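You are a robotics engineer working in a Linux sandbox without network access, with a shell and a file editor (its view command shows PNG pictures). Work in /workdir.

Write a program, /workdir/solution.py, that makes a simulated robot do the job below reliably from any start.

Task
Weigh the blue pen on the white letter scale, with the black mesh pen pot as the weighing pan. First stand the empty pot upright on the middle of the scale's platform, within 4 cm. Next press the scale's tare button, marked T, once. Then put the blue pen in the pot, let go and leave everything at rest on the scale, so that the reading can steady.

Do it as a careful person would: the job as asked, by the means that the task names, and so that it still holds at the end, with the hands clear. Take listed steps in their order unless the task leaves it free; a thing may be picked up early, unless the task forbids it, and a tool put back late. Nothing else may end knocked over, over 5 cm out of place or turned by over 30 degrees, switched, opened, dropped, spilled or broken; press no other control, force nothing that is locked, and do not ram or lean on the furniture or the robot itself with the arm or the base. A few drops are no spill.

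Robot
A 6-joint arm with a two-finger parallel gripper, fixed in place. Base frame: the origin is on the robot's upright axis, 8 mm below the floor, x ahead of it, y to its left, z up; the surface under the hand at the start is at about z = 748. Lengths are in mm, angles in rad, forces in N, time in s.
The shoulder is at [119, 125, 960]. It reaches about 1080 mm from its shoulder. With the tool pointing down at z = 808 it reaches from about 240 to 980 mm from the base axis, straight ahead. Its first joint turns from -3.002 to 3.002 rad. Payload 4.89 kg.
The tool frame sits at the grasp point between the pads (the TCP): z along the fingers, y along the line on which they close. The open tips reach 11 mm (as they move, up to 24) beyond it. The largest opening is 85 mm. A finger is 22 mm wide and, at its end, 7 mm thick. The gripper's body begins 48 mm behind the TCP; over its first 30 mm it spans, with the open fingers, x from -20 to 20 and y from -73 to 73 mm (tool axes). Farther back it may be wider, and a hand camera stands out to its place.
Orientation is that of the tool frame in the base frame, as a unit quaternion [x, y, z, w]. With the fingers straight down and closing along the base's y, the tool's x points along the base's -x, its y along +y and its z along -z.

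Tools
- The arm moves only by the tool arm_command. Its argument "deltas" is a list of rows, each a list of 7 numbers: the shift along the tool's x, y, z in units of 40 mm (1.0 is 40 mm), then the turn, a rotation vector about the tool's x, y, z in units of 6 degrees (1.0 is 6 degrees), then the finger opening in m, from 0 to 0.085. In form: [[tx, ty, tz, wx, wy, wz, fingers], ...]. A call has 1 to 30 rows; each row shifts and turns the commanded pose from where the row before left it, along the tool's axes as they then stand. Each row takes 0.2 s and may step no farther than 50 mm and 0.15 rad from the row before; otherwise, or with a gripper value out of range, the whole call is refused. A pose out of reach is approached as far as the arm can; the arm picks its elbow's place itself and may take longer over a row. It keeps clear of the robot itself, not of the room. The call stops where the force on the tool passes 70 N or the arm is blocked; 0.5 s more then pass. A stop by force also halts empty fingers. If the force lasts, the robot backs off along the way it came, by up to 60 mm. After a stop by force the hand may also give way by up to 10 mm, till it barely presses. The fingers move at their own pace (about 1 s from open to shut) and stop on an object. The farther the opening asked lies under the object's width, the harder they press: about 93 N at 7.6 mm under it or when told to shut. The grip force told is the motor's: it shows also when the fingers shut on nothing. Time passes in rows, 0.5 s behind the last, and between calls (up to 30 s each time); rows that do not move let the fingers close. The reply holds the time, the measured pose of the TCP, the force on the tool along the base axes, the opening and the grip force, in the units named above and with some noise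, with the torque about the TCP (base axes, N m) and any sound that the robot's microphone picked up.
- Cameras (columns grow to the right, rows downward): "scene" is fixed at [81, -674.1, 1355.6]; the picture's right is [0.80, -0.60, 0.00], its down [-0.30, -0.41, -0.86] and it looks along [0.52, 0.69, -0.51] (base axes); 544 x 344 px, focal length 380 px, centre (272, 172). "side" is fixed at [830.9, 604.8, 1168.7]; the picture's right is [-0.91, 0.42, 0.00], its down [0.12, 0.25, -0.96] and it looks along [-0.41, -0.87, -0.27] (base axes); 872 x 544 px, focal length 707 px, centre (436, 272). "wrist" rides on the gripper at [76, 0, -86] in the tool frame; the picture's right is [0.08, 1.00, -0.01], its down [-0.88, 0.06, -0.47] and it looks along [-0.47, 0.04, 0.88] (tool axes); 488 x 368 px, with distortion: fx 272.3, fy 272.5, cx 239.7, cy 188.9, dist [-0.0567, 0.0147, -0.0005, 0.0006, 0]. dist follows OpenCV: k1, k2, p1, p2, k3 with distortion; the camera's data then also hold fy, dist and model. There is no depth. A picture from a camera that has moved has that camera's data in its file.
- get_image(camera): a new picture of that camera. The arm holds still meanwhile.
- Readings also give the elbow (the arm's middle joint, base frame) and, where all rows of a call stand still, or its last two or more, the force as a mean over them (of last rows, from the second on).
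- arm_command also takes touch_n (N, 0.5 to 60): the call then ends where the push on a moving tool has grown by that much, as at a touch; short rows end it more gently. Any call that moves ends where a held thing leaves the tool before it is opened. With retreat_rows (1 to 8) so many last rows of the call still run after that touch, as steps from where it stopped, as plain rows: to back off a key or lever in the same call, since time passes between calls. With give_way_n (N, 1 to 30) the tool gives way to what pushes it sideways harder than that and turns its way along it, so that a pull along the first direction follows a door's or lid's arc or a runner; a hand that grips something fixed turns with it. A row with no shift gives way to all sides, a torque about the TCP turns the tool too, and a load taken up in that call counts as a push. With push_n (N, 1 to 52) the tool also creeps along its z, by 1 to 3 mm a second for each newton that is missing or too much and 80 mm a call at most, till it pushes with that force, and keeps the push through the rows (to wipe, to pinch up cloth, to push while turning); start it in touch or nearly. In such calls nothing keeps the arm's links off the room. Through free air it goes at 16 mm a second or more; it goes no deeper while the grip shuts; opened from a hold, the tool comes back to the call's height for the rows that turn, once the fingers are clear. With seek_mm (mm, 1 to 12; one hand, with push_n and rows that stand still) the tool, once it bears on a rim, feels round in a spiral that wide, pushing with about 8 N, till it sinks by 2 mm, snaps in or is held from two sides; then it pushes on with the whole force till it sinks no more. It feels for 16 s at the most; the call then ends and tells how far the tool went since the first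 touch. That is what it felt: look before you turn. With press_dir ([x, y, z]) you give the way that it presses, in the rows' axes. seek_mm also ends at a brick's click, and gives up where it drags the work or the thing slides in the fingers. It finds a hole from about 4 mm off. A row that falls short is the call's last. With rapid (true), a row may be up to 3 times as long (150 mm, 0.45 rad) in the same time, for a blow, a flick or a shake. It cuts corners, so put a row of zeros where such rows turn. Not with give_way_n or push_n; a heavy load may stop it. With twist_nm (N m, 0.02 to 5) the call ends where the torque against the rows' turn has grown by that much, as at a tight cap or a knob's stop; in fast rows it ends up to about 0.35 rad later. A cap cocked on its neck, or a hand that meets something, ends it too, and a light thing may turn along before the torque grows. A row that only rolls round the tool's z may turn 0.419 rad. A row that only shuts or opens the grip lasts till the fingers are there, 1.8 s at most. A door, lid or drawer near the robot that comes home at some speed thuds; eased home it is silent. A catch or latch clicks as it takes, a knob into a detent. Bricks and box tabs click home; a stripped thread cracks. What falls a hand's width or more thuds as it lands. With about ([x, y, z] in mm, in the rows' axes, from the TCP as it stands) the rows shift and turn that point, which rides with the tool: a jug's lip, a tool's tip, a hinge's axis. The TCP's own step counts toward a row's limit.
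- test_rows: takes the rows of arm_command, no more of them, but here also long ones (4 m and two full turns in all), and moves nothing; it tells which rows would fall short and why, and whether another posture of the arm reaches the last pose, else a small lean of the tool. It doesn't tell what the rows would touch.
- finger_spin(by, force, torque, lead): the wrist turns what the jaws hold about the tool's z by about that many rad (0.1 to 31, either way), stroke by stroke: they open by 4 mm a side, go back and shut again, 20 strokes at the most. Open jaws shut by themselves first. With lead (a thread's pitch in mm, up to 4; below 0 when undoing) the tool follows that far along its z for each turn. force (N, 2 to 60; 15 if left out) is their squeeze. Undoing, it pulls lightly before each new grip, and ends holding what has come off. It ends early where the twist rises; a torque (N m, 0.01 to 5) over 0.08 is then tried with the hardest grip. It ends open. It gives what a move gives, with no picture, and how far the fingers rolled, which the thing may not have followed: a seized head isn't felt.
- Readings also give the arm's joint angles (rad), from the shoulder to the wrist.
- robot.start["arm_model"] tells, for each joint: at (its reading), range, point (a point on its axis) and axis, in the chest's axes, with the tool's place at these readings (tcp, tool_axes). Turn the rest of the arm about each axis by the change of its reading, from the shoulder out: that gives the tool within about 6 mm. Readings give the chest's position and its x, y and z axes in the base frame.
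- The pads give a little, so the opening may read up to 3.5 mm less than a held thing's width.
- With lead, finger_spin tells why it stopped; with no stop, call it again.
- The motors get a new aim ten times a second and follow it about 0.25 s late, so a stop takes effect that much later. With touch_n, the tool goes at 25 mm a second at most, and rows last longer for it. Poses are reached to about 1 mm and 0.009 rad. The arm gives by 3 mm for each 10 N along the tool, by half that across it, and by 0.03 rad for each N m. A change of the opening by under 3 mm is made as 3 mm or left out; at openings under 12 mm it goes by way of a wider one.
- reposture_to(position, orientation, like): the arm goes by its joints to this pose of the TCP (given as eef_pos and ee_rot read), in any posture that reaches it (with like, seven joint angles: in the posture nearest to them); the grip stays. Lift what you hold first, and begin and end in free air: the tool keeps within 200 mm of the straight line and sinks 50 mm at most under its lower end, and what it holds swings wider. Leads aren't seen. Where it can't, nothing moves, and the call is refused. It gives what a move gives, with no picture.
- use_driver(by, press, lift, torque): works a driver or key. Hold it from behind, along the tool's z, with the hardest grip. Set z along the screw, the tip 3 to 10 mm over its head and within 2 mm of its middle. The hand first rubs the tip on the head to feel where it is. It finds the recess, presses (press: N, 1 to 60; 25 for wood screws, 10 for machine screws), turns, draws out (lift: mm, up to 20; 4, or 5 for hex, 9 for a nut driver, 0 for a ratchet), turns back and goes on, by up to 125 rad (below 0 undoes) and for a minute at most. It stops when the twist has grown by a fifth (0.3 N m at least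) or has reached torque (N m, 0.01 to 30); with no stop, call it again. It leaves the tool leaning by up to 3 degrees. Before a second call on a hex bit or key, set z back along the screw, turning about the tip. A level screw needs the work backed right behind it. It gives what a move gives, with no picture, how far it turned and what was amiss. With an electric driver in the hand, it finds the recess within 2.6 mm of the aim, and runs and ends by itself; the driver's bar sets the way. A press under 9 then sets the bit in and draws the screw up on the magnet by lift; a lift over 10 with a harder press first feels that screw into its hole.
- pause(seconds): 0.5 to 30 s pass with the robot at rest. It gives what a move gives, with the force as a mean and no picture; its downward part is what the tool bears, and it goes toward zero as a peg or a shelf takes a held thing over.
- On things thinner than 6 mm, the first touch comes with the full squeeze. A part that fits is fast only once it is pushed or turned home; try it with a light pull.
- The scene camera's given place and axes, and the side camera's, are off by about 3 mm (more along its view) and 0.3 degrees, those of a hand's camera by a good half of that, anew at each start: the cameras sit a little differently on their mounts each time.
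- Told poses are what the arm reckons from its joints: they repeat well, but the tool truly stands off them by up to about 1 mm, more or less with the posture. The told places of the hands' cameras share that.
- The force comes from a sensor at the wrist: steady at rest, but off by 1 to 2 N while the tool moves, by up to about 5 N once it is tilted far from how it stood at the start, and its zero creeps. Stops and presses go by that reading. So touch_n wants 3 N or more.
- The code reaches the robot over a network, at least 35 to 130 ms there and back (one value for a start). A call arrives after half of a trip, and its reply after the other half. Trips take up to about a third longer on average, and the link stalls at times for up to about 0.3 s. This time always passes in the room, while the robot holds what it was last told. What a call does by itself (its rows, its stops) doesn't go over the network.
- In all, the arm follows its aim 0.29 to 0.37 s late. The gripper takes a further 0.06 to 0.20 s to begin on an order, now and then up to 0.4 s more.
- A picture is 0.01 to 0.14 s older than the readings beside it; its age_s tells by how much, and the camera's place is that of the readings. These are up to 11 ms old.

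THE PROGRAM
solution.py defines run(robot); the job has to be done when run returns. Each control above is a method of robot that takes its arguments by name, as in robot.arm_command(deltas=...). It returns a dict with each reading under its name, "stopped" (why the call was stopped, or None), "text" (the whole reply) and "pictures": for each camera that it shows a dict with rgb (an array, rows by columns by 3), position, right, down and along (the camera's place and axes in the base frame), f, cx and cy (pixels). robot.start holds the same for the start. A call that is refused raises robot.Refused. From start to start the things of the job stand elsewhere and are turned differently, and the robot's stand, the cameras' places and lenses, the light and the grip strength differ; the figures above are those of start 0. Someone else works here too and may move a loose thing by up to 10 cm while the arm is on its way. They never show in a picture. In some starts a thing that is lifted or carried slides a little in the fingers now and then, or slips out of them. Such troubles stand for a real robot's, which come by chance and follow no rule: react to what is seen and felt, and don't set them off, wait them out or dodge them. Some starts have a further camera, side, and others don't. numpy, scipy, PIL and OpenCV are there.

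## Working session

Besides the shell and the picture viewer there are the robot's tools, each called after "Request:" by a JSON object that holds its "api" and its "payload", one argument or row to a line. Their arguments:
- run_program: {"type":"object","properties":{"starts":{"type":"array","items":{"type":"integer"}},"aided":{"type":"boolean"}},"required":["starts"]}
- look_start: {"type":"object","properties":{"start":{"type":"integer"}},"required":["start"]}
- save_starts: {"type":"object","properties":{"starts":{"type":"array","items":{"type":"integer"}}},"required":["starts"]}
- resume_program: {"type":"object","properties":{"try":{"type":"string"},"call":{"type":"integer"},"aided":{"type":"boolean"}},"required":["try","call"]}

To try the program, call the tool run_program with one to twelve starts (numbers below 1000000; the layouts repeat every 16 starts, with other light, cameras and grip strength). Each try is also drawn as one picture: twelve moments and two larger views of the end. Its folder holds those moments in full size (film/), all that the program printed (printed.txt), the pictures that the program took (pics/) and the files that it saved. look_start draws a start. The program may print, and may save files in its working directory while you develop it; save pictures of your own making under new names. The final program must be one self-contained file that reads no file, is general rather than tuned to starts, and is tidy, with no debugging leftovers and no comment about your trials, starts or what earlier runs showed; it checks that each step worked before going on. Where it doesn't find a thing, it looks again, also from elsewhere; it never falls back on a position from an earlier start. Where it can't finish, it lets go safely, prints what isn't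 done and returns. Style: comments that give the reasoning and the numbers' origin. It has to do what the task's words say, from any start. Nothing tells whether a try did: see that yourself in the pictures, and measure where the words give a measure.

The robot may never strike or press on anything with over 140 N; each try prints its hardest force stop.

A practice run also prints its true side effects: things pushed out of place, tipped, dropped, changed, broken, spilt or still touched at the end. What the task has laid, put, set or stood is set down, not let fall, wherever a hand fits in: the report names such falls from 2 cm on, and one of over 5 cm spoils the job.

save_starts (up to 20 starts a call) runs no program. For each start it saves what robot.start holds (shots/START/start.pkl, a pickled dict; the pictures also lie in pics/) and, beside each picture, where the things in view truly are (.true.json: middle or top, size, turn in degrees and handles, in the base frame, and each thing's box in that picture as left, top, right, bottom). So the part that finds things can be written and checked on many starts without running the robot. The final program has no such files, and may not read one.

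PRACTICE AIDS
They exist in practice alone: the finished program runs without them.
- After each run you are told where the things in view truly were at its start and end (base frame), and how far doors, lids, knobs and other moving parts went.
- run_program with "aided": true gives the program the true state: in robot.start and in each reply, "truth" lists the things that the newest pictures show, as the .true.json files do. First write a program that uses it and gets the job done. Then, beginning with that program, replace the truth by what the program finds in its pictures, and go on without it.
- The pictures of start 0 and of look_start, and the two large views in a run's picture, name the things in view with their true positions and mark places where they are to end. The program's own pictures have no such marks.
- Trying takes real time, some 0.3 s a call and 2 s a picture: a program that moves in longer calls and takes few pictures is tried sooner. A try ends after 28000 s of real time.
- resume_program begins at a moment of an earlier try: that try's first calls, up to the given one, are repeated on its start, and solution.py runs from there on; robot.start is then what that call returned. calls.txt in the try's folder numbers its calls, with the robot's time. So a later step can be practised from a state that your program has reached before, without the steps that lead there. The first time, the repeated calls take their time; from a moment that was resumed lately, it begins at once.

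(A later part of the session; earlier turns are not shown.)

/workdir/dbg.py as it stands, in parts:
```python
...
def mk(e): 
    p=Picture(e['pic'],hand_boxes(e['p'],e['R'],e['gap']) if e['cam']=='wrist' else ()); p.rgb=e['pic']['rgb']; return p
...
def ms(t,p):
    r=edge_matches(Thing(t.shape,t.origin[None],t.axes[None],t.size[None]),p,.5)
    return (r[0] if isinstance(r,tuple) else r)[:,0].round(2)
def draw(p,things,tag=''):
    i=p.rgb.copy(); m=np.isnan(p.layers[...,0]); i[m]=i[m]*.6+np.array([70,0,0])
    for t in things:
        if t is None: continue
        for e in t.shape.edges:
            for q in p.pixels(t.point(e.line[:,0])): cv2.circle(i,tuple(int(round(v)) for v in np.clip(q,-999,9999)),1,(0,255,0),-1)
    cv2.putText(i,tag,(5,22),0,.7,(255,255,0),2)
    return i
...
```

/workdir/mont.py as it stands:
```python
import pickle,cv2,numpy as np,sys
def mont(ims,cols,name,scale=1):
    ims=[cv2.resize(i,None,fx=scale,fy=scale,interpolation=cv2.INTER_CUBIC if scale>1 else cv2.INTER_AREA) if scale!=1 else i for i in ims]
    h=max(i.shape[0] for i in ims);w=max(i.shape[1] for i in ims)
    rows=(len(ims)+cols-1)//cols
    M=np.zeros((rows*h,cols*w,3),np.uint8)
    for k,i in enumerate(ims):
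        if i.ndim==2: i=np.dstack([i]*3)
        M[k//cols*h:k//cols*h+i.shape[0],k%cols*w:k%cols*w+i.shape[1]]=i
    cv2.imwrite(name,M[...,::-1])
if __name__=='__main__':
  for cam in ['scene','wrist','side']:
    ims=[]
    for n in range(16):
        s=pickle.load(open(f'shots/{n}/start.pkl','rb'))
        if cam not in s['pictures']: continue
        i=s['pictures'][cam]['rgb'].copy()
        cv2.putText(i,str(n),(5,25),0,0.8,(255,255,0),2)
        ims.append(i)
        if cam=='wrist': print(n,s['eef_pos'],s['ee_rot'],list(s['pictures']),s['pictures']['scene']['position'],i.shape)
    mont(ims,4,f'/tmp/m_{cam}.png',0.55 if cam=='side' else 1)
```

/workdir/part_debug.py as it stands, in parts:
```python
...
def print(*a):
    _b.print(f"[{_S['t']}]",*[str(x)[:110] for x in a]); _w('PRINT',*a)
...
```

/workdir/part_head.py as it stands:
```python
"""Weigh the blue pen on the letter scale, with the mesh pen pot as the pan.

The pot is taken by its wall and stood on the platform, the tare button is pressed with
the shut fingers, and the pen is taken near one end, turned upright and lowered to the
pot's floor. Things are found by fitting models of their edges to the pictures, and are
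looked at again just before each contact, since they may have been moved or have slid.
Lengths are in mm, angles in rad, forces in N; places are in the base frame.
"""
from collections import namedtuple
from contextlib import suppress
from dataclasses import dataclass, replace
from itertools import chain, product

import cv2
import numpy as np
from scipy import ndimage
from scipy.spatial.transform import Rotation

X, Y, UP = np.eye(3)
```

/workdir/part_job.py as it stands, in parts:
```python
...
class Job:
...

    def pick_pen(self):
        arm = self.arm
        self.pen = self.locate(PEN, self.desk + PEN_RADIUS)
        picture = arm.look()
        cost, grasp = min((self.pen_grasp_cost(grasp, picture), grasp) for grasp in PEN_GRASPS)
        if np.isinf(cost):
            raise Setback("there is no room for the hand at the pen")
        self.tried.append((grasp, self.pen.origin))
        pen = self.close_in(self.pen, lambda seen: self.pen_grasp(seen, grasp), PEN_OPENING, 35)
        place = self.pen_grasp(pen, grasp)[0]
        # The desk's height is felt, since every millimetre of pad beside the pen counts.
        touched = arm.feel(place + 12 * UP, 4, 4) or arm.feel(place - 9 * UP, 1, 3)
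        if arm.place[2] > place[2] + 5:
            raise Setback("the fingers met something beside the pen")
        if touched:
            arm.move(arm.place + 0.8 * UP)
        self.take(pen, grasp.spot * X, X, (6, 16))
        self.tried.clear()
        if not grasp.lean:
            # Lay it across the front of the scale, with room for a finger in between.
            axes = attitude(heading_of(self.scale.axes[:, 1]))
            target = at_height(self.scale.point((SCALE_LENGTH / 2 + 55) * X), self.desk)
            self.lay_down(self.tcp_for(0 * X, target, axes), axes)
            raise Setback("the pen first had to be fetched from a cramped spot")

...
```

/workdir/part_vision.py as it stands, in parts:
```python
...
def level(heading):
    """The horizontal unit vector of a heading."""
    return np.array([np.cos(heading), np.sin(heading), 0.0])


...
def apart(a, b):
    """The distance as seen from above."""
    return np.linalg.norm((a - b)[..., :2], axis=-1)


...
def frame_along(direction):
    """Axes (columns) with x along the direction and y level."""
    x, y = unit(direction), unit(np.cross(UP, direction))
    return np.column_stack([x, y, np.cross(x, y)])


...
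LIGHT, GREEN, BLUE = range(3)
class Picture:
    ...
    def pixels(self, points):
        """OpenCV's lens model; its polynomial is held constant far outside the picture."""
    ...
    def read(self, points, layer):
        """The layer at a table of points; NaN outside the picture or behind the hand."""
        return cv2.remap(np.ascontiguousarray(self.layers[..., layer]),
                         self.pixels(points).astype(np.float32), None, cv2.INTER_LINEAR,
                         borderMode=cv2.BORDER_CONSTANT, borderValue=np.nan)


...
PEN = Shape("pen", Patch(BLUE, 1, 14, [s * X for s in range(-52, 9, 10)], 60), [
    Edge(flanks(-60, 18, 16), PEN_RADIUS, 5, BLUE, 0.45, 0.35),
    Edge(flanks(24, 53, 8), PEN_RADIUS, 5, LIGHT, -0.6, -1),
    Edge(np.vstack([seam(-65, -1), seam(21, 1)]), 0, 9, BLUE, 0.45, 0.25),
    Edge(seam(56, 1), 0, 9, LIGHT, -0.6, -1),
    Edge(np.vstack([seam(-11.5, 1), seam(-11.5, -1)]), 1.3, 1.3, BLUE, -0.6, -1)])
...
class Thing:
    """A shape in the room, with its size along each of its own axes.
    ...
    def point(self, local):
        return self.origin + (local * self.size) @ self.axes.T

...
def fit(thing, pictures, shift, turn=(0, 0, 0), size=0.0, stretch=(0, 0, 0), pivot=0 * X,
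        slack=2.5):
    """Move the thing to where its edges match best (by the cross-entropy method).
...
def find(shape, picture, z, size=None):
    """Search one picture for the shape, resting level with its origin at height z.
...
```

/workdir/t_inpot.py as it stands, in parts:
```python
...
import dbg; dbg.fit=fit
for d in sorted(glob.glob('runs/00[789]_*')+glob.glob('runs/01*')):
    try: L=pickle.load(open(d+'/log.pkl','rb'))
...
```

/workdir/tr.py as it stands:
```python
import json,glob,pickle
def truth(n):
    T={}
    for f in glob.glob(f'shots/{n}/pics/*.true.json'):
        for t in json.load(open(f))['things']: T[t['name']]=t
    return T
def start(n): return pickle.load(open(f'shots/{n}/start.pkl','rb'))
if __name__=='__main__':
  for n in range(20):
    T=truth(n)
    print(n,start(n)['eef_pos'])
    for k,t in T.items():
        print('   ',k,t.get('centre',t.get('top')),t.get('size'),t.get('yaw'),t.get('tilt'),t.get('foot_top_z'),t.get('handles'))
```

Request:
{"api": "run_program", "payload": {
  "starts": [12,13,3,6,7,10,11,8,2,19],
  "aided": true
}}

```text
start 12: the program ran to its end; ended at 332 s after 225 calls; force stops 0; side effects: none; picture: runs/013_start12/film.png
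truly, at the start (base frame, mm): pen pot middle [693.0, 177.0, 747.0], turned -81.0 degrees; letter scale pan top [693.0, -154.0, 716.0], turned -95.0 degrees; letter scale tare button middle [587.0, -199.0, 717.0], slid to -0.0 (shut 0.0, open 2.0); pen middle [496.0, -249.0, 704.0], turned 87.0 degrees; pencil middle [513.0, -470.0, 703.0], turned -138.0 degrees; letter scale middle [675.0, -153.0, 708.0], turned -95.0 degrees
truly, at the end (base frame, mm): pen pot middle [692.0, -151.0, 764.0], turned -78.0 degrees; letter scale pan top [693.0, -154.0, 716.0], turned -95.0 degrees; letter scale tare button middle [587.0, -199.0, 717.0], slid to -0.0 (shut 0.0, open 2.0); pen middle [710.0, -158.0, 784.0], turned -14.0 degrees; letter scale middle [675.0, -153.0, 708.0], turned -95.0 degrees
truly, parts that move: letter scale tare button slides from 0 (shut) to 2 (open) mm: -0 at the start, -0 to -0 on the way, -0 at the end; letterbox lock turns from 0 (shut) to 90 (open) degrees: 0 at the start, 0 to 0 on the way, 0 at the end; letterbox door turns from 0 (shut) to 112 (open) degrees: 0 at the start, 0 to 0 on the way, 0 at the end; top drawer slides from 0 (shut) to 371 (open) mm: 0 at the start, 0 to 0 on the way, 0 at the end
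/workdir/runs/013_start12
[158.7] Setback: practice drop ('up', 0, 44).
[227.1] Setback: the pen first had to be fetched from a cramped spot.
[332.3] Done: the pen rests in the pot on the tared scale.

start 13: the program ran to its end; ended at 378 s after 244 calls; force stops 0; side effects: none; picture: runs/013_start13/film.png
truly, at the start (base frame, mm): pen pot middle [549.0, -48.0, 717.0], turned 178.0 degrees; letter scale pan top [652.0, -221.0, 688.0], turned -79.0 degrees; letter scale tare button middle [568.0, -289.0, 689.0], slid to -0.0 (shut 0.0, open 2.0); pen middle [498.0, -384.0, 676.0], turned -148.0 degrees; letter scale middle [636.0, -224.0, 680.0], turned -79.0 degrees; pencil middle [542.0, -490.0, 675.0], turned -70.0 degrees; ink pad middle [710.0, -388.0, 678.0], turned -68.0 degrees
truly, at the end (base frame, mm): pen pot middle [649.0, -222.0, 733.0], turned 179.0 degrees; letter scale pan top [652.0, -221.0, 688.0], turned -79.0 degrees; letter scale tare button middle [568.0, -289.0, 689.0], slid to -0.0 (shut 0.0, open 2.0); pen middle [664.0, -227.0, 750.0], turned 162.0 degrees; letter scale middle [636.0, -224.0, 680.0], turned -79.0 degrees; pencil middle [542.0, -490.0, 675.0], turned -70.0 degrees
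truly, parts that move: letter scale tare button slides from 0 (shut) to 2 (open) mm: -0 at the start, -0 to -0 on the way, -0 at the end; letterbox door turns from 0 (shut) to 112 (open) degrees: 0 at the start, 0 to 0 on the way, 0 at the end; top drawer slides from 0 (shut) to 350 (open) mm: 0 at the start, 0 to 0 on the way, 0 at the end; middle drawer slides from 0 (shut) to 350 (open) mm: 0 at the start, 0 to 0 on the way, 0 at the end; desk lamp switch slides from 0 (shut) to 2 (open) mm: -0 at the start, -0 to -0 on the way, -0 at the end
/workdir/runs/013_start13
[166.6] Setback: practice drop ('up', 10, 80).
[230.4] Setback: the pen first had to be fetched from a cramped spot.
[271.7] Setback: the pen is no longer where it was.
[378.2] Done: the pen rests in the pot on the tared scale.

start 3: the program ran to its end; ended at 591 s after 383 calls; force stops 0; side effects: none; picture: runs/013_start3/film.png
truly, at the start (base frame, mm): pen pot middle [600.0, 55.0, 739.0], turned 65.0 degrees; letter scale pan top [681.0, -219.0, 709.0], turned -103.0 degrees; letter scale tare button middle [571.0, -249.0, 710.0], slid to -0.0 (shut 0.0, open 2.0); pen middle [507.0, -346.0, 696.0], turned 22.0 degrees; letter scale middle [664.0, -216.0, 700.0], turned -103.0 degrees; ink pad middle [693.0, -465.0, 699.0], turned -128.0 degrees; pencil middle [391.0, -527.0, 695.0], turned -117.0 degrees
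truly, at the end (base frame, mm): pen pot middle [684.0, -217.0, 756.0], turned 62.0 degrees; letter scale pan top [681.0, -219.0, 709.0], turned -103.0 degrees; letter scale tare button middle [571.0, -249.0, 710.0], slid to -0.0 (shut 0.0, open 2.0); pen middle [690.0, -218.0, 770.0], turned -14.0 degrees; letter scale middle [664.0, -216.0, 700.0], turned -103.0 degrees
truly, parts that move: letter scale tare button slides from 0 (shut) to 2 (open) mm: -0 at the start, -0 to -0 on the way, -0 at the end; letterbox lock turns from 0 (shut) to 90 (open) degrees: 0 at the start, 0 to 0 on the way, 0 at the end; letterbox door turns from 0 (shut) to 112 (open) degrees: 0 at the start, 0 to 0 on the way, 0 at the end; top drawer slides from 0 (shut) to 370 (open) mm: 0 at the start, 0 to 0 on the way, 0 at the end; middle drawer slides from 0 (shut) to 370 (open) mm: 0 at the start, 0 to 0 on the way, 0 at the end; desk lamp switch slides from 0 (shut) to 2 (open) mm: -0 at the start, -0 to -0 on the way, -0 at the end
/workdir/runs/013_start3
[164.9] Setback: practice drop ('at', 'ink pad', 0, 40, 35).
[212.0] Setback: the fingers met something beside the pen.
[260.9] Setback: the fingers met something beside the pen.
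[309.3] Setback: the fingers met something beside the pen.
[360.7] Setback: the fingers did not shut on the pen.
[409.1] Setback: the fingers met something beside the pen.
[483.0] Setback: the pen first had to be fetched from a cramped spot.
[590.7] Done: the pen rests in the pot on the tared scale.

start 6: the program ran to its end; ended at 357 s after 252 calls; force stops 0; side effects: none; picture: runs/013_start6/film.png
truly, at the start (base frame, mm): pen pot middle [512.0, 207.0, 793.0], turned 90.0 degrees; letter scale pan top [642.0, -1.0, 761.0], turned -105.0 degrees; letter scale tare button middle [523.0, -28.0, 762.0], slid to -0.0 (shut 0.0, open 2.0); pen middle [472.0, -203.0, 748.0], turned -78.0 degrees; black key middle [813.0, 267.0, 890.0], turned 4.0 degrees; letterbox lock middle [830.0, 260.0, 890.0], turned to 0.0 degrees (shut 0.0, open 90.0); letter scale middle [624.0, 3.0, 752.0], turned -105.0 degrees; letterbox door middle [817.0, 329.0, 885.0], turned to 0.0 degrees (shut 0.0, open 112.0)
truly, at the end (base frame, mm): pen pot middle [641.0, 0.0, 812.0], turned 89.0 degrees; letter scale pan top [642.0, -1.0, 761.0], turned -105.0 degrees; letter scale tare button middle [523.0, -28.0, 762.0], slid to -0.0 (shut 0.0, open 2.0); pen middle [709.0, -13.0, 766.0], turned 74.0 degrees; letterbox lock middle [830.0, 260.0, 890.0], turned to 0.0 degrees (shut 0.0, open 90.0); black key middle [813.0, 267.0, 890.0], turned 4.0 degrees; letter scale middle [624.0, 3.0, 752.0], turned -105.0 degrees; letterbox door middle [817.0, 329.0, 885.0], turned to 0.0 degrees (shut 0.0, open 112.0); letterbox middle [863.0, 332.0, 894.0], turned -86.0 degrees; rubber stamp middle [915.0, -254.0, 783.0], turned -51.0 degrees
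truly, parts that move: letter scale tare button slides from 0 (shut) to 2 (open) mm: -0 at the start, -0 to -0 on the way, -0 at the end; letterbox lock turns from 0 (shut) to 90 (open) degrees: 0 at the start, 0 to 0 on the way, 0 at the end; letterbox door turns from 0 (shut) to 112 (open) degrees: 0 at the start, 0 to 0 on the way, 0 at the end
/workdir/runs/013_start6
[156.1] Setback: practice drop ('flat', -85, 0, 90, 35).
[186.7] Setback: there is no room for the hand at the pen.
[215.3] Setback: there is no room for the hand at the pen.
[243.5] Setback: there is no room for the hand at the pen.
[271.9] Setback: there is no room for the hand at the pen.
[300.4] Setback: there is no room for the hand at the pen.
[329.1] Setback: there is no room for the hand at the pen.
[357.1] Setback: there is no room for the hand at the pen.
[357.1] Not done: put the pen in the pot, see that the pot is still in place, take the hand clear (there is no room fo

start 7: the program ran to its end; ended at 287 s after 196 calls; force stops 0; side effects: none; picture: runs/013_start7/film.png
truly, at the start (base frame, mm): pen pot middle [638.0, 84.0, 718.0], turned 14.0 degrees; letter scale pan top [770.0, -208.0, 690.0], turned -109.0 degrees; letter scale tare button middle [661.0, -225.0, 691.0], slid to -0.0 (shut 0.0, open 2.0); pen middle [536.0, -326.0, 678.0], turned 118.0 degrees; black key middle [879.0, 101.0, 806.0], turned -2.0 degrees; letterbox door middle [889.0, 156.0, 801.0], turned to 0.0 degrees (shut 0.0, open 112.0)
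truly, at the end (base frame, mm): pen pot middle [769.0, -206.0, 735.0], turned 9.0 degrees; letter scale pan top [770.0, -208.0, 690.0], turned -109.0 degrees; letter scale tare button middle [661.0, -225.0, 691.0], slid to -0.0 (shut 0.0, open 2.0); pen middle [784.0, -213.0, 753.0], turned -18.0 degrees; letter scale middle [754.0, -203.0, 681.0], turned -109.0 degrees
truly, parts that move: letter scale tare button slides from 0 (shut) to 2 (open) mm: -0 at the start, -0 to -0 on the way, -0 at the end; letterbox door turns from 0 (shut) to 112 (open) degrees: 0 at the start, 0 to 0 on the way, 0 at the end; letterbox lock turns from 0 (shut) to 90 (open) degrees: 0 at the start, 0 to 0 on the way, 0 at the end; desk lamp switch slides from 0 (shut) to 2 (open) mm: -0 at the start, -0 to -0 on the way, -0 at the end
/workdir/runs/013_start7
[36.8] Setback: the pot is no longer where it was.
[180.2] Setback: practice drop ('at', 'pencil', 0, 50, 30).
[287.3] Done: the pen rests in the pot on the tared scale.

start 10: the program ran to its end; ended at 528 s after 343 calls; force stops 0; side effects: none; picture: runs/013_start10/film.png
truly, at the start (base frame, mm): pen pot middle [614.0, 18.0, 787.0], turned -178.0 degrees; letter scale pan top [707.0, -270.0, 755.0], turned -108.0 degrees; letter scale tare button middle [587.0, -290.0, 756.0], slid to -0.0 (shut 0.0, open 2.0); pen middle [553.0, -445.0, 741.0], turned 71.0 degrees
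truly, at the end (base frame, mm): pen pot middle [705.0, -269.0, 806.0], turned -180.0 degrees; letter scale pan top [707.0, -270.0, 755.0], turned -108.0 degrees; letter scale tare button middle [587.0, -290.0, 756.0], slid to -0.0 (shut 0.0, open 2.0); pen middle [596.0, -331.0, 740.0], turned 162.0 degrees; letter scale middle [689.0, -265.0, 746.0], turned -108.0 degrees; ink pad middle [713.0, -469.0, 744.0], turned -119.0 degrees; pink envelope middle [685.0, -633.0, 737.0], turned -4.0 degrees; pencil middle [419.0, -575.0, 740.0], turned -86.0 degrees; rubber stamp middle [1003.0, -345.0, 777.0], turned -83.0 degrees
truly, parts that move: letter scale tare button slides from 0 (shut) to 2 (open) mm: -0 at the start, -0 to -0 on the way, -0 at the end; letterbox door turns from 0 (shut) to 112 (open) degrees: 0 at the start, 0 to 0 on the way, 0 at the end
/workdir/runs/013_start10
[39.4] Setback: the pot is no longer where it was.
[195.7] Setback: practice drop ('flat', 60, 96, 0, 35).
[241.3] Setback: the fingers met something beside the pen.
[289.1] Setback: the fingers met something beside the pen.
[335.8] Setback: the fingers met something beside the pen.
[375.8] Setback: the fingers met something beside the pen.
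[423.9] Setback: the fingers met something beside the pen.
[478.1] Setback: the fingers met something beside the pen.
[524.4] Setback: the fingers met something beside the pen.
[527.9] Not done: put the pen in the pot, see that the pot is still in place, take the hand clear (the fingers met som

start 11: the program ran to its end; ended at 873 s after 589 calls; force stops 0; side effects: pencil tipped; pencil was pushed out of place; picture: runs/013_start11/film.png
truly, at the start (base frame, mm): pen pot middle [511.0, -36.0, 718.0], turned -146.0 degrees; letter scale pan top [713.0, -151.0, 689.0], turned -83.0 degrees; letter scale tare button middle [622.0, -214.0, 690.0], slid to -0.0 (shut 0.0, open 2.0); pen middle [436.0, -274.0, 677.0], turned 112.0 degrees; letter scale middle [696.0, -153.0, 681.0], turned -83.0 degrees; pencil middle [535.0, -429.0, 676.0], turned -70.0 degrees
truly, at the end (base frame, mm): pen pot middle [709.0, -150.0, 735.0], turned -145.0 degrees; letter scale pan top [713.0, -151.0, 689.0], turned -83.0 degrees; letter scale tare button middle [622.0, -214.0, 690.0], slid to -0.0 (shut 0.0, open 2.0); pen middle [725.0, -156.0, 755.0], turned -9.0 degrees; pencil middle [724.0, -146.0, 759.0], turned 169.0 degrees; letter scale middle [696.0, -153.0, 681.0], turned -83.0 degrees
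truly, parts that move: letter scale tare button slides from 0 (shut) to 2 (open) mm: -0 at the start, -0 to -0 on the way, -0 at the end; letterbox door turns from 0 (shut) to 112 (open) degrees: 0 at the start, 0 to 0 on the way, 0 at the end; desk lamp switch slides from 0 (shut) to 2 (open) mm: -0 at the start, -0 to -0 on the way, -0 at the end; letterbox lock turns from 0 (shut) to 90 (open) degrees: 0 at the start, 0 to 0 on the way, 0 at the end; top drawer slides from 0 (shut) to 357 (open) mm: 0 at the start, 0 to 0 on the way, 0 at the end
/workdir/runs/013_start11
[156.4] Setback: practice drop ('at', 'pencil', 14, 0, 22).
[206.9] Setback: the fingers did not shut on the pen.
[394.6] Setback: the pen is nowhere to be seen.
[576.5] Setback: the pen is nowhere to be seen.
[743.2] Setback: the pen is nowhere to be seen.
[872.8] Done: the pen rests in the pot on the tared scale.

start 8: the program ran to its end; ended at 219 s after 162 calls; force stops 0; side effects: none; picture: runs/013_start8/film.png
truly, at the start (base frame, mm): pen pot middle [545.0, 60.0, 747.0], turned 81.0 degrees; letter scale pan top [659.0, -185.0, 717.0], turned -92.0 degrees; letter scale tare button middle [556.0, -234.0, 718.0], slid to -0.0 (shut 0.0, open 2.0); pen middle [522.0, -374.0, 704.0], turned 113.0 degrees; black key middle [845.0, 200.0, 838.0], turned 2.0 degrees; letterbox door middle [852.0, 258.0, 833.0], turned to 0.0 degrees (shut 0.0, open 112.0); letterbox middle [896.0, 259.0, 841.0], turned -88.0 degrees
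truly, at the end (base frame, mm): pen pot middle [659.0, -183.0, 764.0], turned 81.0 degrees; letter scale pan top [659.0, -185.0, 717.0], turned -92.0 degrees; letter scale tare button middle [556.0, -234.0, 718.0], slid to -0.0 (shut 0.0, open 2.0); pen middle [664.0, -185.0, 778.0], turned 175.0 degrees; letter scale middle [642.0, -185.0, 708.0], turned -92.0 degrees; ink pad middle [694.0, -369.0, 707.0], turned -105.0 degrees
truly, parts that move: letter scale tare button slides from 0 (shut) to 2 (open) mm: -0 at the start, -0 to -0 on the way, -0 at the end; letterbox door turns from 0 (shut) to 112 (open) degrees: 0 at the start, 0 to 0 on the way, 0 at the end; top drawer slides from 0 (shut) to 369 (open) mm: 0 at the start, 0 to 0 on the way, 0 at the end; desk lamp switch slides from 0 (shut) to 2 (open) mm: -0 at the start, -0 to -0 on the way, -0 at the end
/workdir/runs/013_start8
[135.3] Setback: the pen is no longer where it was.
[195.1] Setback: practice drop ('up', 44, 0).
[218.8] Done: the pen rests in the pot on the tared scale.

start 2: the program ran to its end; ended at 375 s after 252 calls; force stops 0; side effects: none; picture: runs/013_start2/film.png
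truly, at the start (base frame, mm): pen pot middle [662.0, 101.0, 788.0], turned -36.0 degrees; letter scale pan top [679.0, -192.0, 757.0], turned -78.0 degrees; letter scale tare button middle [586.0, -269.0, 758.0], slid to -0.0 (shut 0.0, open 2.0); pen middle [543.0, -418.0, 743.0], turned 87.0 degrees
truly, at the end (base frame, mm): pen pot middle [678.0, -193.0, 807.0], turned -37.0 degrees; letter scale pan top [679.0, -192.0, 757.0], turned -78.0 degrees; letter scale tare button middle [586.0, -269.0, 758.0], slid to -0.0 (shut 0.0, open 2.0); pen middle [683.0, -199.0, 821.0], turned -26.0 degrees; letter scale middle [661.0, -196.0, 747.0], turned -78.0 degrees; pencil middle [414.0, -462.0, 742.0], turned -75.0 degrees
truly, parts that move: letter scale tare button slides from 0 (shut) to 2 (open) mm: -0 at the start, -0 to -0 on the way, -0 at the end; letterbox door turns from 0 (shut) to 112 (open) degrees: 0 at the start, 0 to 0 on the way, 0 at the end; top drawer slides from 0 (shut) to 389 (open) mm: 0 at the start, 0 to 0 on the way, 0 at the end; middle drawer slides from 0 (shut) to 389 (open) mm: 0 at the start, 0 to 0 on the way, 0 at the end
/workdir/runs/013_start2
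[163.3] Setback: practice drop ('up', 0, -50).
[231.8] Setback: the pen first had to be fetched from a cramped spot.
[375.1] Done: the pen rests in the pot on the tared scale.

start 19: the program ran to its end; ended at 188 s after 136 calls; force stops 0; side effects: none; picture: runs/013_start19/film.png
truly, at the start (base frame, mm): pen pot middle [600.0, 55.0, 739.0], turned 65.0 degrees; letter scale pan top [681.0, -219.0, 709.0], turned -103.0 degrees; letter scale tare button middle [571.0, -249.0, 710.0], slid to -0.0 (shut 0.0, open 2.0); pen middle [507.0, -346.0, 696.0], turned 22.0 degrees; letter scale middle [664.0, -216.0, 700.0], turned -103.0 degrees
truly, at the end (base frame, mm): pen pot middle [679.0, -220.0, 756.0], turned 66.0 degrees; letter scale pan top [681.0, -219.0, 709.0], turned -103.0 degrees; letter scale tare button middle [571.0, -249.0, 710.0], slid to -0.0 (shut 0.0, open 2.0); pen middle [685.0, -221.0, 770.0], turned 147.0 degrees; letter scale middle [664.0, -216.0, 700.0], turned -103.0 degrees
truly, parts that move: letter scale tare button slides from 0 (shut) to 2 (open) mm: -0 at the start, -0 to -0 on the way, -0 at the end; letterbox lock turns from 0 (shut) to 90 (open) degrees: 0 at the start, 0 to 0 on the way, 0 at the end; letterbox door turns from 0 (shut) to 112 (open) degrees: 0 at the start, 0 to 0 on the way, 0 at the end; top drawer slides from 0 (shut) to 370 (open) mm: 0 at the start, 0 to 0 on the way, 0 at the end
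/workdir/runs/013_start19
[163.4] Setback: practice drop ('up', 0, 0).
[188.0] Done: the pen rests in the pot on the tared scale.
```

```bash
cd /workdir && grep -E 'take 1|COST|TRI pen \[|PRINT' runs/013_start11/trace.txt | cut -c1-120; grep -c 'TRI pen None' runs/013_start11/trace.txt; cat runs/0{07,08,09,12,13}_*/trace.txt | grep 'take 1' | awk '{print $(NF-2)}' | sort -n | awk '$1>7' | tr '\n' ' '; cat > /tmp/t.py <<'E'
import sys; sys.path.insert(0,'/workdir')
from dbg import *
np.set_printoptions(suppress=True,linewidth=200)
ims=[]
L=pickle.load(open(f'runs/013_start11/log.pkl','rb')); c=0
tk=[n for n,e in enumerate(L) if e['tag']=='take']; print(tk)
for n,e in enumerate(L):
    if (n>tk[2] and e['tag']=='triangulate' and c<4) or n in tk[2:]:
        p=mk(e); T=e['T']['pen']; o=np.array(T['centre'])
        tr=max((fit(Thing(PEN,o,frame_along(level(np.radians(T['yaw']+k))),np.full(3,T['size'][0]/150)),[p],(2,2,0),(0,0,.02)) for k in (0,180)),key=lambda t:ms(t,p).sum())
        f=find(PEN,p,o[2])
        print(n,ms(tr,p),f and (f.origin-o).round(),f and ms(f,p)); ims.append(draw(p,[],str(n)))
        c+=n not in tk
mont(ims,3,'/tmp/a.png',1)
E
python3 /tmp/t.py
```

```text
[41.8] # 30 take 1  [476.2, -32.3, 757.8] [0.2, -0.1, 1.1] 4.8 j7 1.234 
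[125.6] TRI pen [-3.3 -0.5 -0.5] pitch 1.1 0 -3.4
[128.0] COST 1 0.18
[128.0] COST -1 2.79
[145.9] # 111 take 1  [448.7, -314.3, 699.3] [0.8, 0.7, 1.6] 11.2 j7 0.185 
[156.4] PRINT Setback: practice drop ('at', 'pencil', 14, 0, 22).
[186.4] TRI pen [-3.1 -0.4 -0.1] pitch -0.4 18 -4.4
[188.5] COST 1 4.58
[188.5] COST -1 5.8
[205.8] # 153 take 1  [562.7, -467.9, 706.8] [0.2, 1.4, 8.6] 3.2 j7 0.216 
[206.9] PRINT Setback: the fingers did not shut on the pen.
[394.6] PRINT Setback: the pen is nowhere to be seen.
[576.5] PRINT Setback: the pen is nowhere to be seen.
[743.2] PRINT Setback: the pen is nowhere to be seen.
[790.3] TRI pen [-3.3  0.1 -0.3] pitch 0.2 54 -3.8
[792.3] COST 1 8.57
[792.3] COST -1 5.81
[819.8] # 557 take 1  [533.1, -391.0, 699.4] [0.0, 1.3, -1.3] 14.8 j7 -2.81 
[872.8] PRINT Done: the pen rests in the pot on the tared scale.
32
8.4 8.4 8.4 8.4 8.7 8.7 8.7 8.7 8.8 8.8 8.9 8.9 8.9 8.9 9.1 9.1 9.1 9.1 9.2 9.2 9.2 9.2 9.3 9.5 9.5 9.5 9.6 9.6 9.6 9.7 9.7 9.7 9.7 9.7 9.8 9.8 9.8 9.8 10.1 10.1 10.3 10.6 10.8 11.2 11.2 11.2 11.2 11.2 11.2 11.3 11.5 11.5 11.6 11.6 11.6 11.6 11.6 11.6 11.7 11.7 11.7 11.7 12.0 12.3 12.7 12.7 12.8 12.8 14.8 [9, 31, 42, 200]
42 [0.72 0.5  0.75 0.69 0.58] [-2. -0.  0.] [0.72 0.5  0.73 0.69 0.62]
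48 [0.56 0.39 0.48 0.51 0.31] [-4.  0.  0.] [0.56 0.39 0.5  0.51 0.29]
49 [0.47 0.31 0.51 0.58 0.35] [  5. -31.   0.] [0.44 0.33 0.34 0.42 0.05]
50 [0.57 0.42 0.55 0.63 0.38] None None
52 [0.55 0.38 0.47 0.5  0.32] [-4.  0.  0.] [0.57 0.38 0.48 0.51 0.3 ]
200 [0.64 0.3  0.77 0.63 0.57] [-0. -2.  0.] [0.66 0.31 0.78 0.61 0.56]
```

View /tmp/a.png

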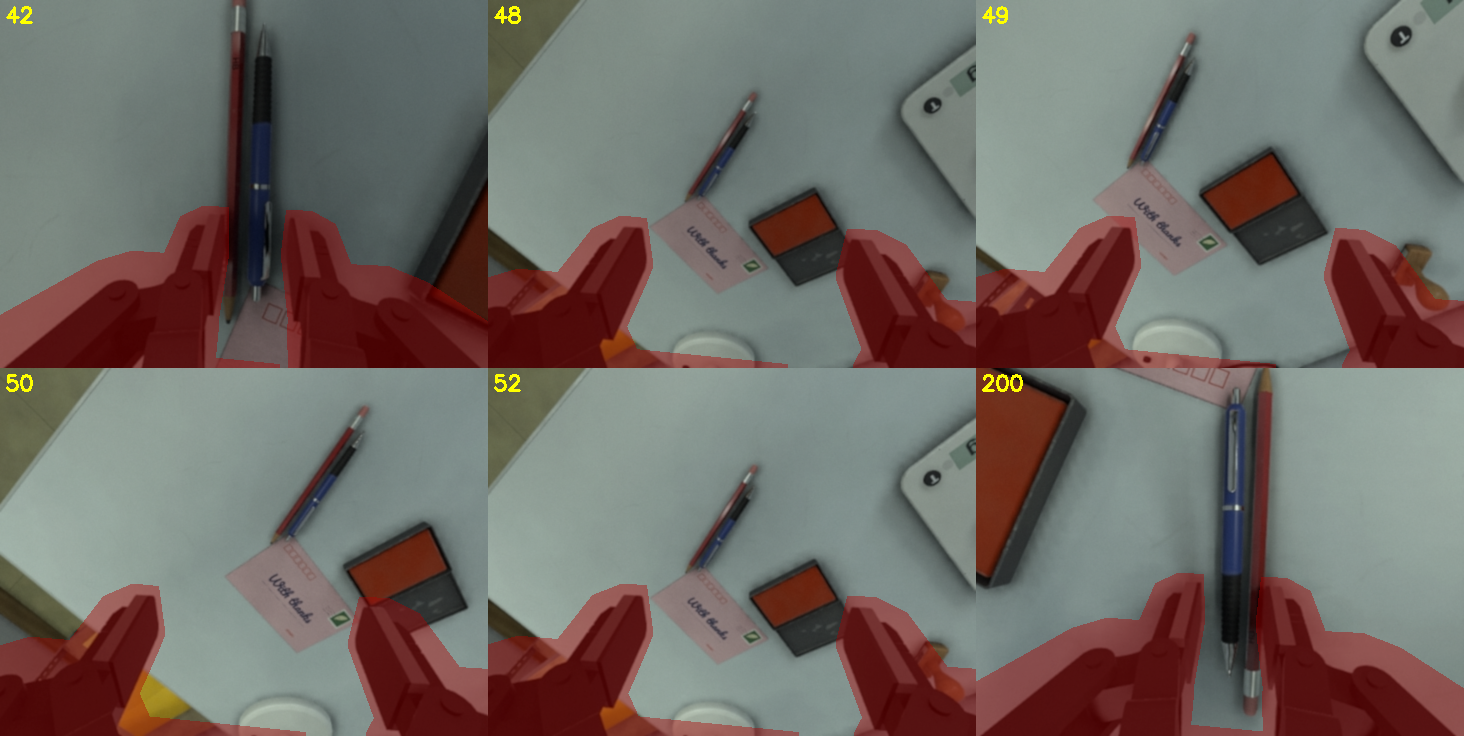

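```bash
cd /workdir && cat > /tmp/t.py <<'E'
import sys; sys.path.insert(0,'/workdir')
from dbg import *
import glob
np.set_printoptions(suppress=True,linewidth=200)
L=pickle.load(open(f'runs/013_start11/log.pkl','rb'))
E=[e for n,e in enumerate(L) if 42<n<200 and e['tag']=='triangulate'][:16]
for name,sp_ in (('now',PEN.patch.spots),('lat',list(product(range(-52,9,10),(-2.5,0,2.5),[0])))):
    sh=PEN._replace(patch=PEN.patch._replace(spots=sp_)); t0=time.time(); r=[]
    for e in E:
        o=np.array(e['T']['pen']['centre']); f=find(sh,mk(e),o[2]); r.append(f and round(apart(f.origin,o)))
    print(name,r,round(time.time()-t0))
ims=[]
for d in sorted(glob.glob('runs/00[789]_*')+glob.glob('runs/013*')):
    L=pickle.load(open(d+'/log.pkl','rb')); last=None
    for e in L:
        if e['tag']!='pick_pen': continue
        T=e['T']['pen']; o=np.array(T['centre'])
        if last is not None and apart(o,last)<15: continue
        last=o; p=mk(e)
        pen=max((fit(Thing(PEN,o,frame_along(level(np.radians(T['yaw']+k))),np.full(3,T['size'][0]/150)),[p],(2,2,0),(0,0,.02)) for k in (0,180)),key=lambda t:ms(t,p).sum())
        out=[]
        for s in (-44,44):
            x,y=np.meshgrid(np.arange(-12,13,2),np.r_[-25:-11:2,13:27:2]); g=p.read(pen.point(np.dstack([x+s,y,0*x])),LIGHT)
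            x,y=np.meshgrid(np.arange(-12,13,2),np.r_[-26:-9:2,10:27:2]); P=pen.point(np.dstack([x+s,y,0*x])); h=p.read(P,LIGHT); G=p.read(P,GREEN)
            out.append((np.nanmin(g)/np.nanmax(g),np.nanmin(h)/np.nanmax(h),np.nanmax(G)-np.nanmin(G)))
        out=np.array(out)
        if out[:,1].min()<.72 or out[:,2].max()>.1:
            x,y=np.meshgrid(np.arange(-80,80,.5),np.arange(-35,35,.5)); i=cv2.remap(p.rgb,p.pixels(pen.point(np.dstack([x,y,0*x]))).astype(np.float32),None,1)
            for k in (0,1): cv2.putText(i,'%.2f %.2f %.2f'%tuple(out[k]),(5+165*k,14),0,.5,(255,255,0),1)
            cv2.putText(i,d[5:],(5,135),0,.45,(0,255,255),1); ims.append(i)
mont(ims,5,'/tmp/a.png',1)
E
python3 /tmp/t.py 2>&1 | tail
```

```text
now [4, 31, None, 4, 3, None, None, 4, 3, None, 4, 2, None, 4, 3, None] 15
lat [4, 2, 3, 4, 3, 3, 3, 4, 3, 3, 4, 30, 4, 4, 3, 4] 42
```

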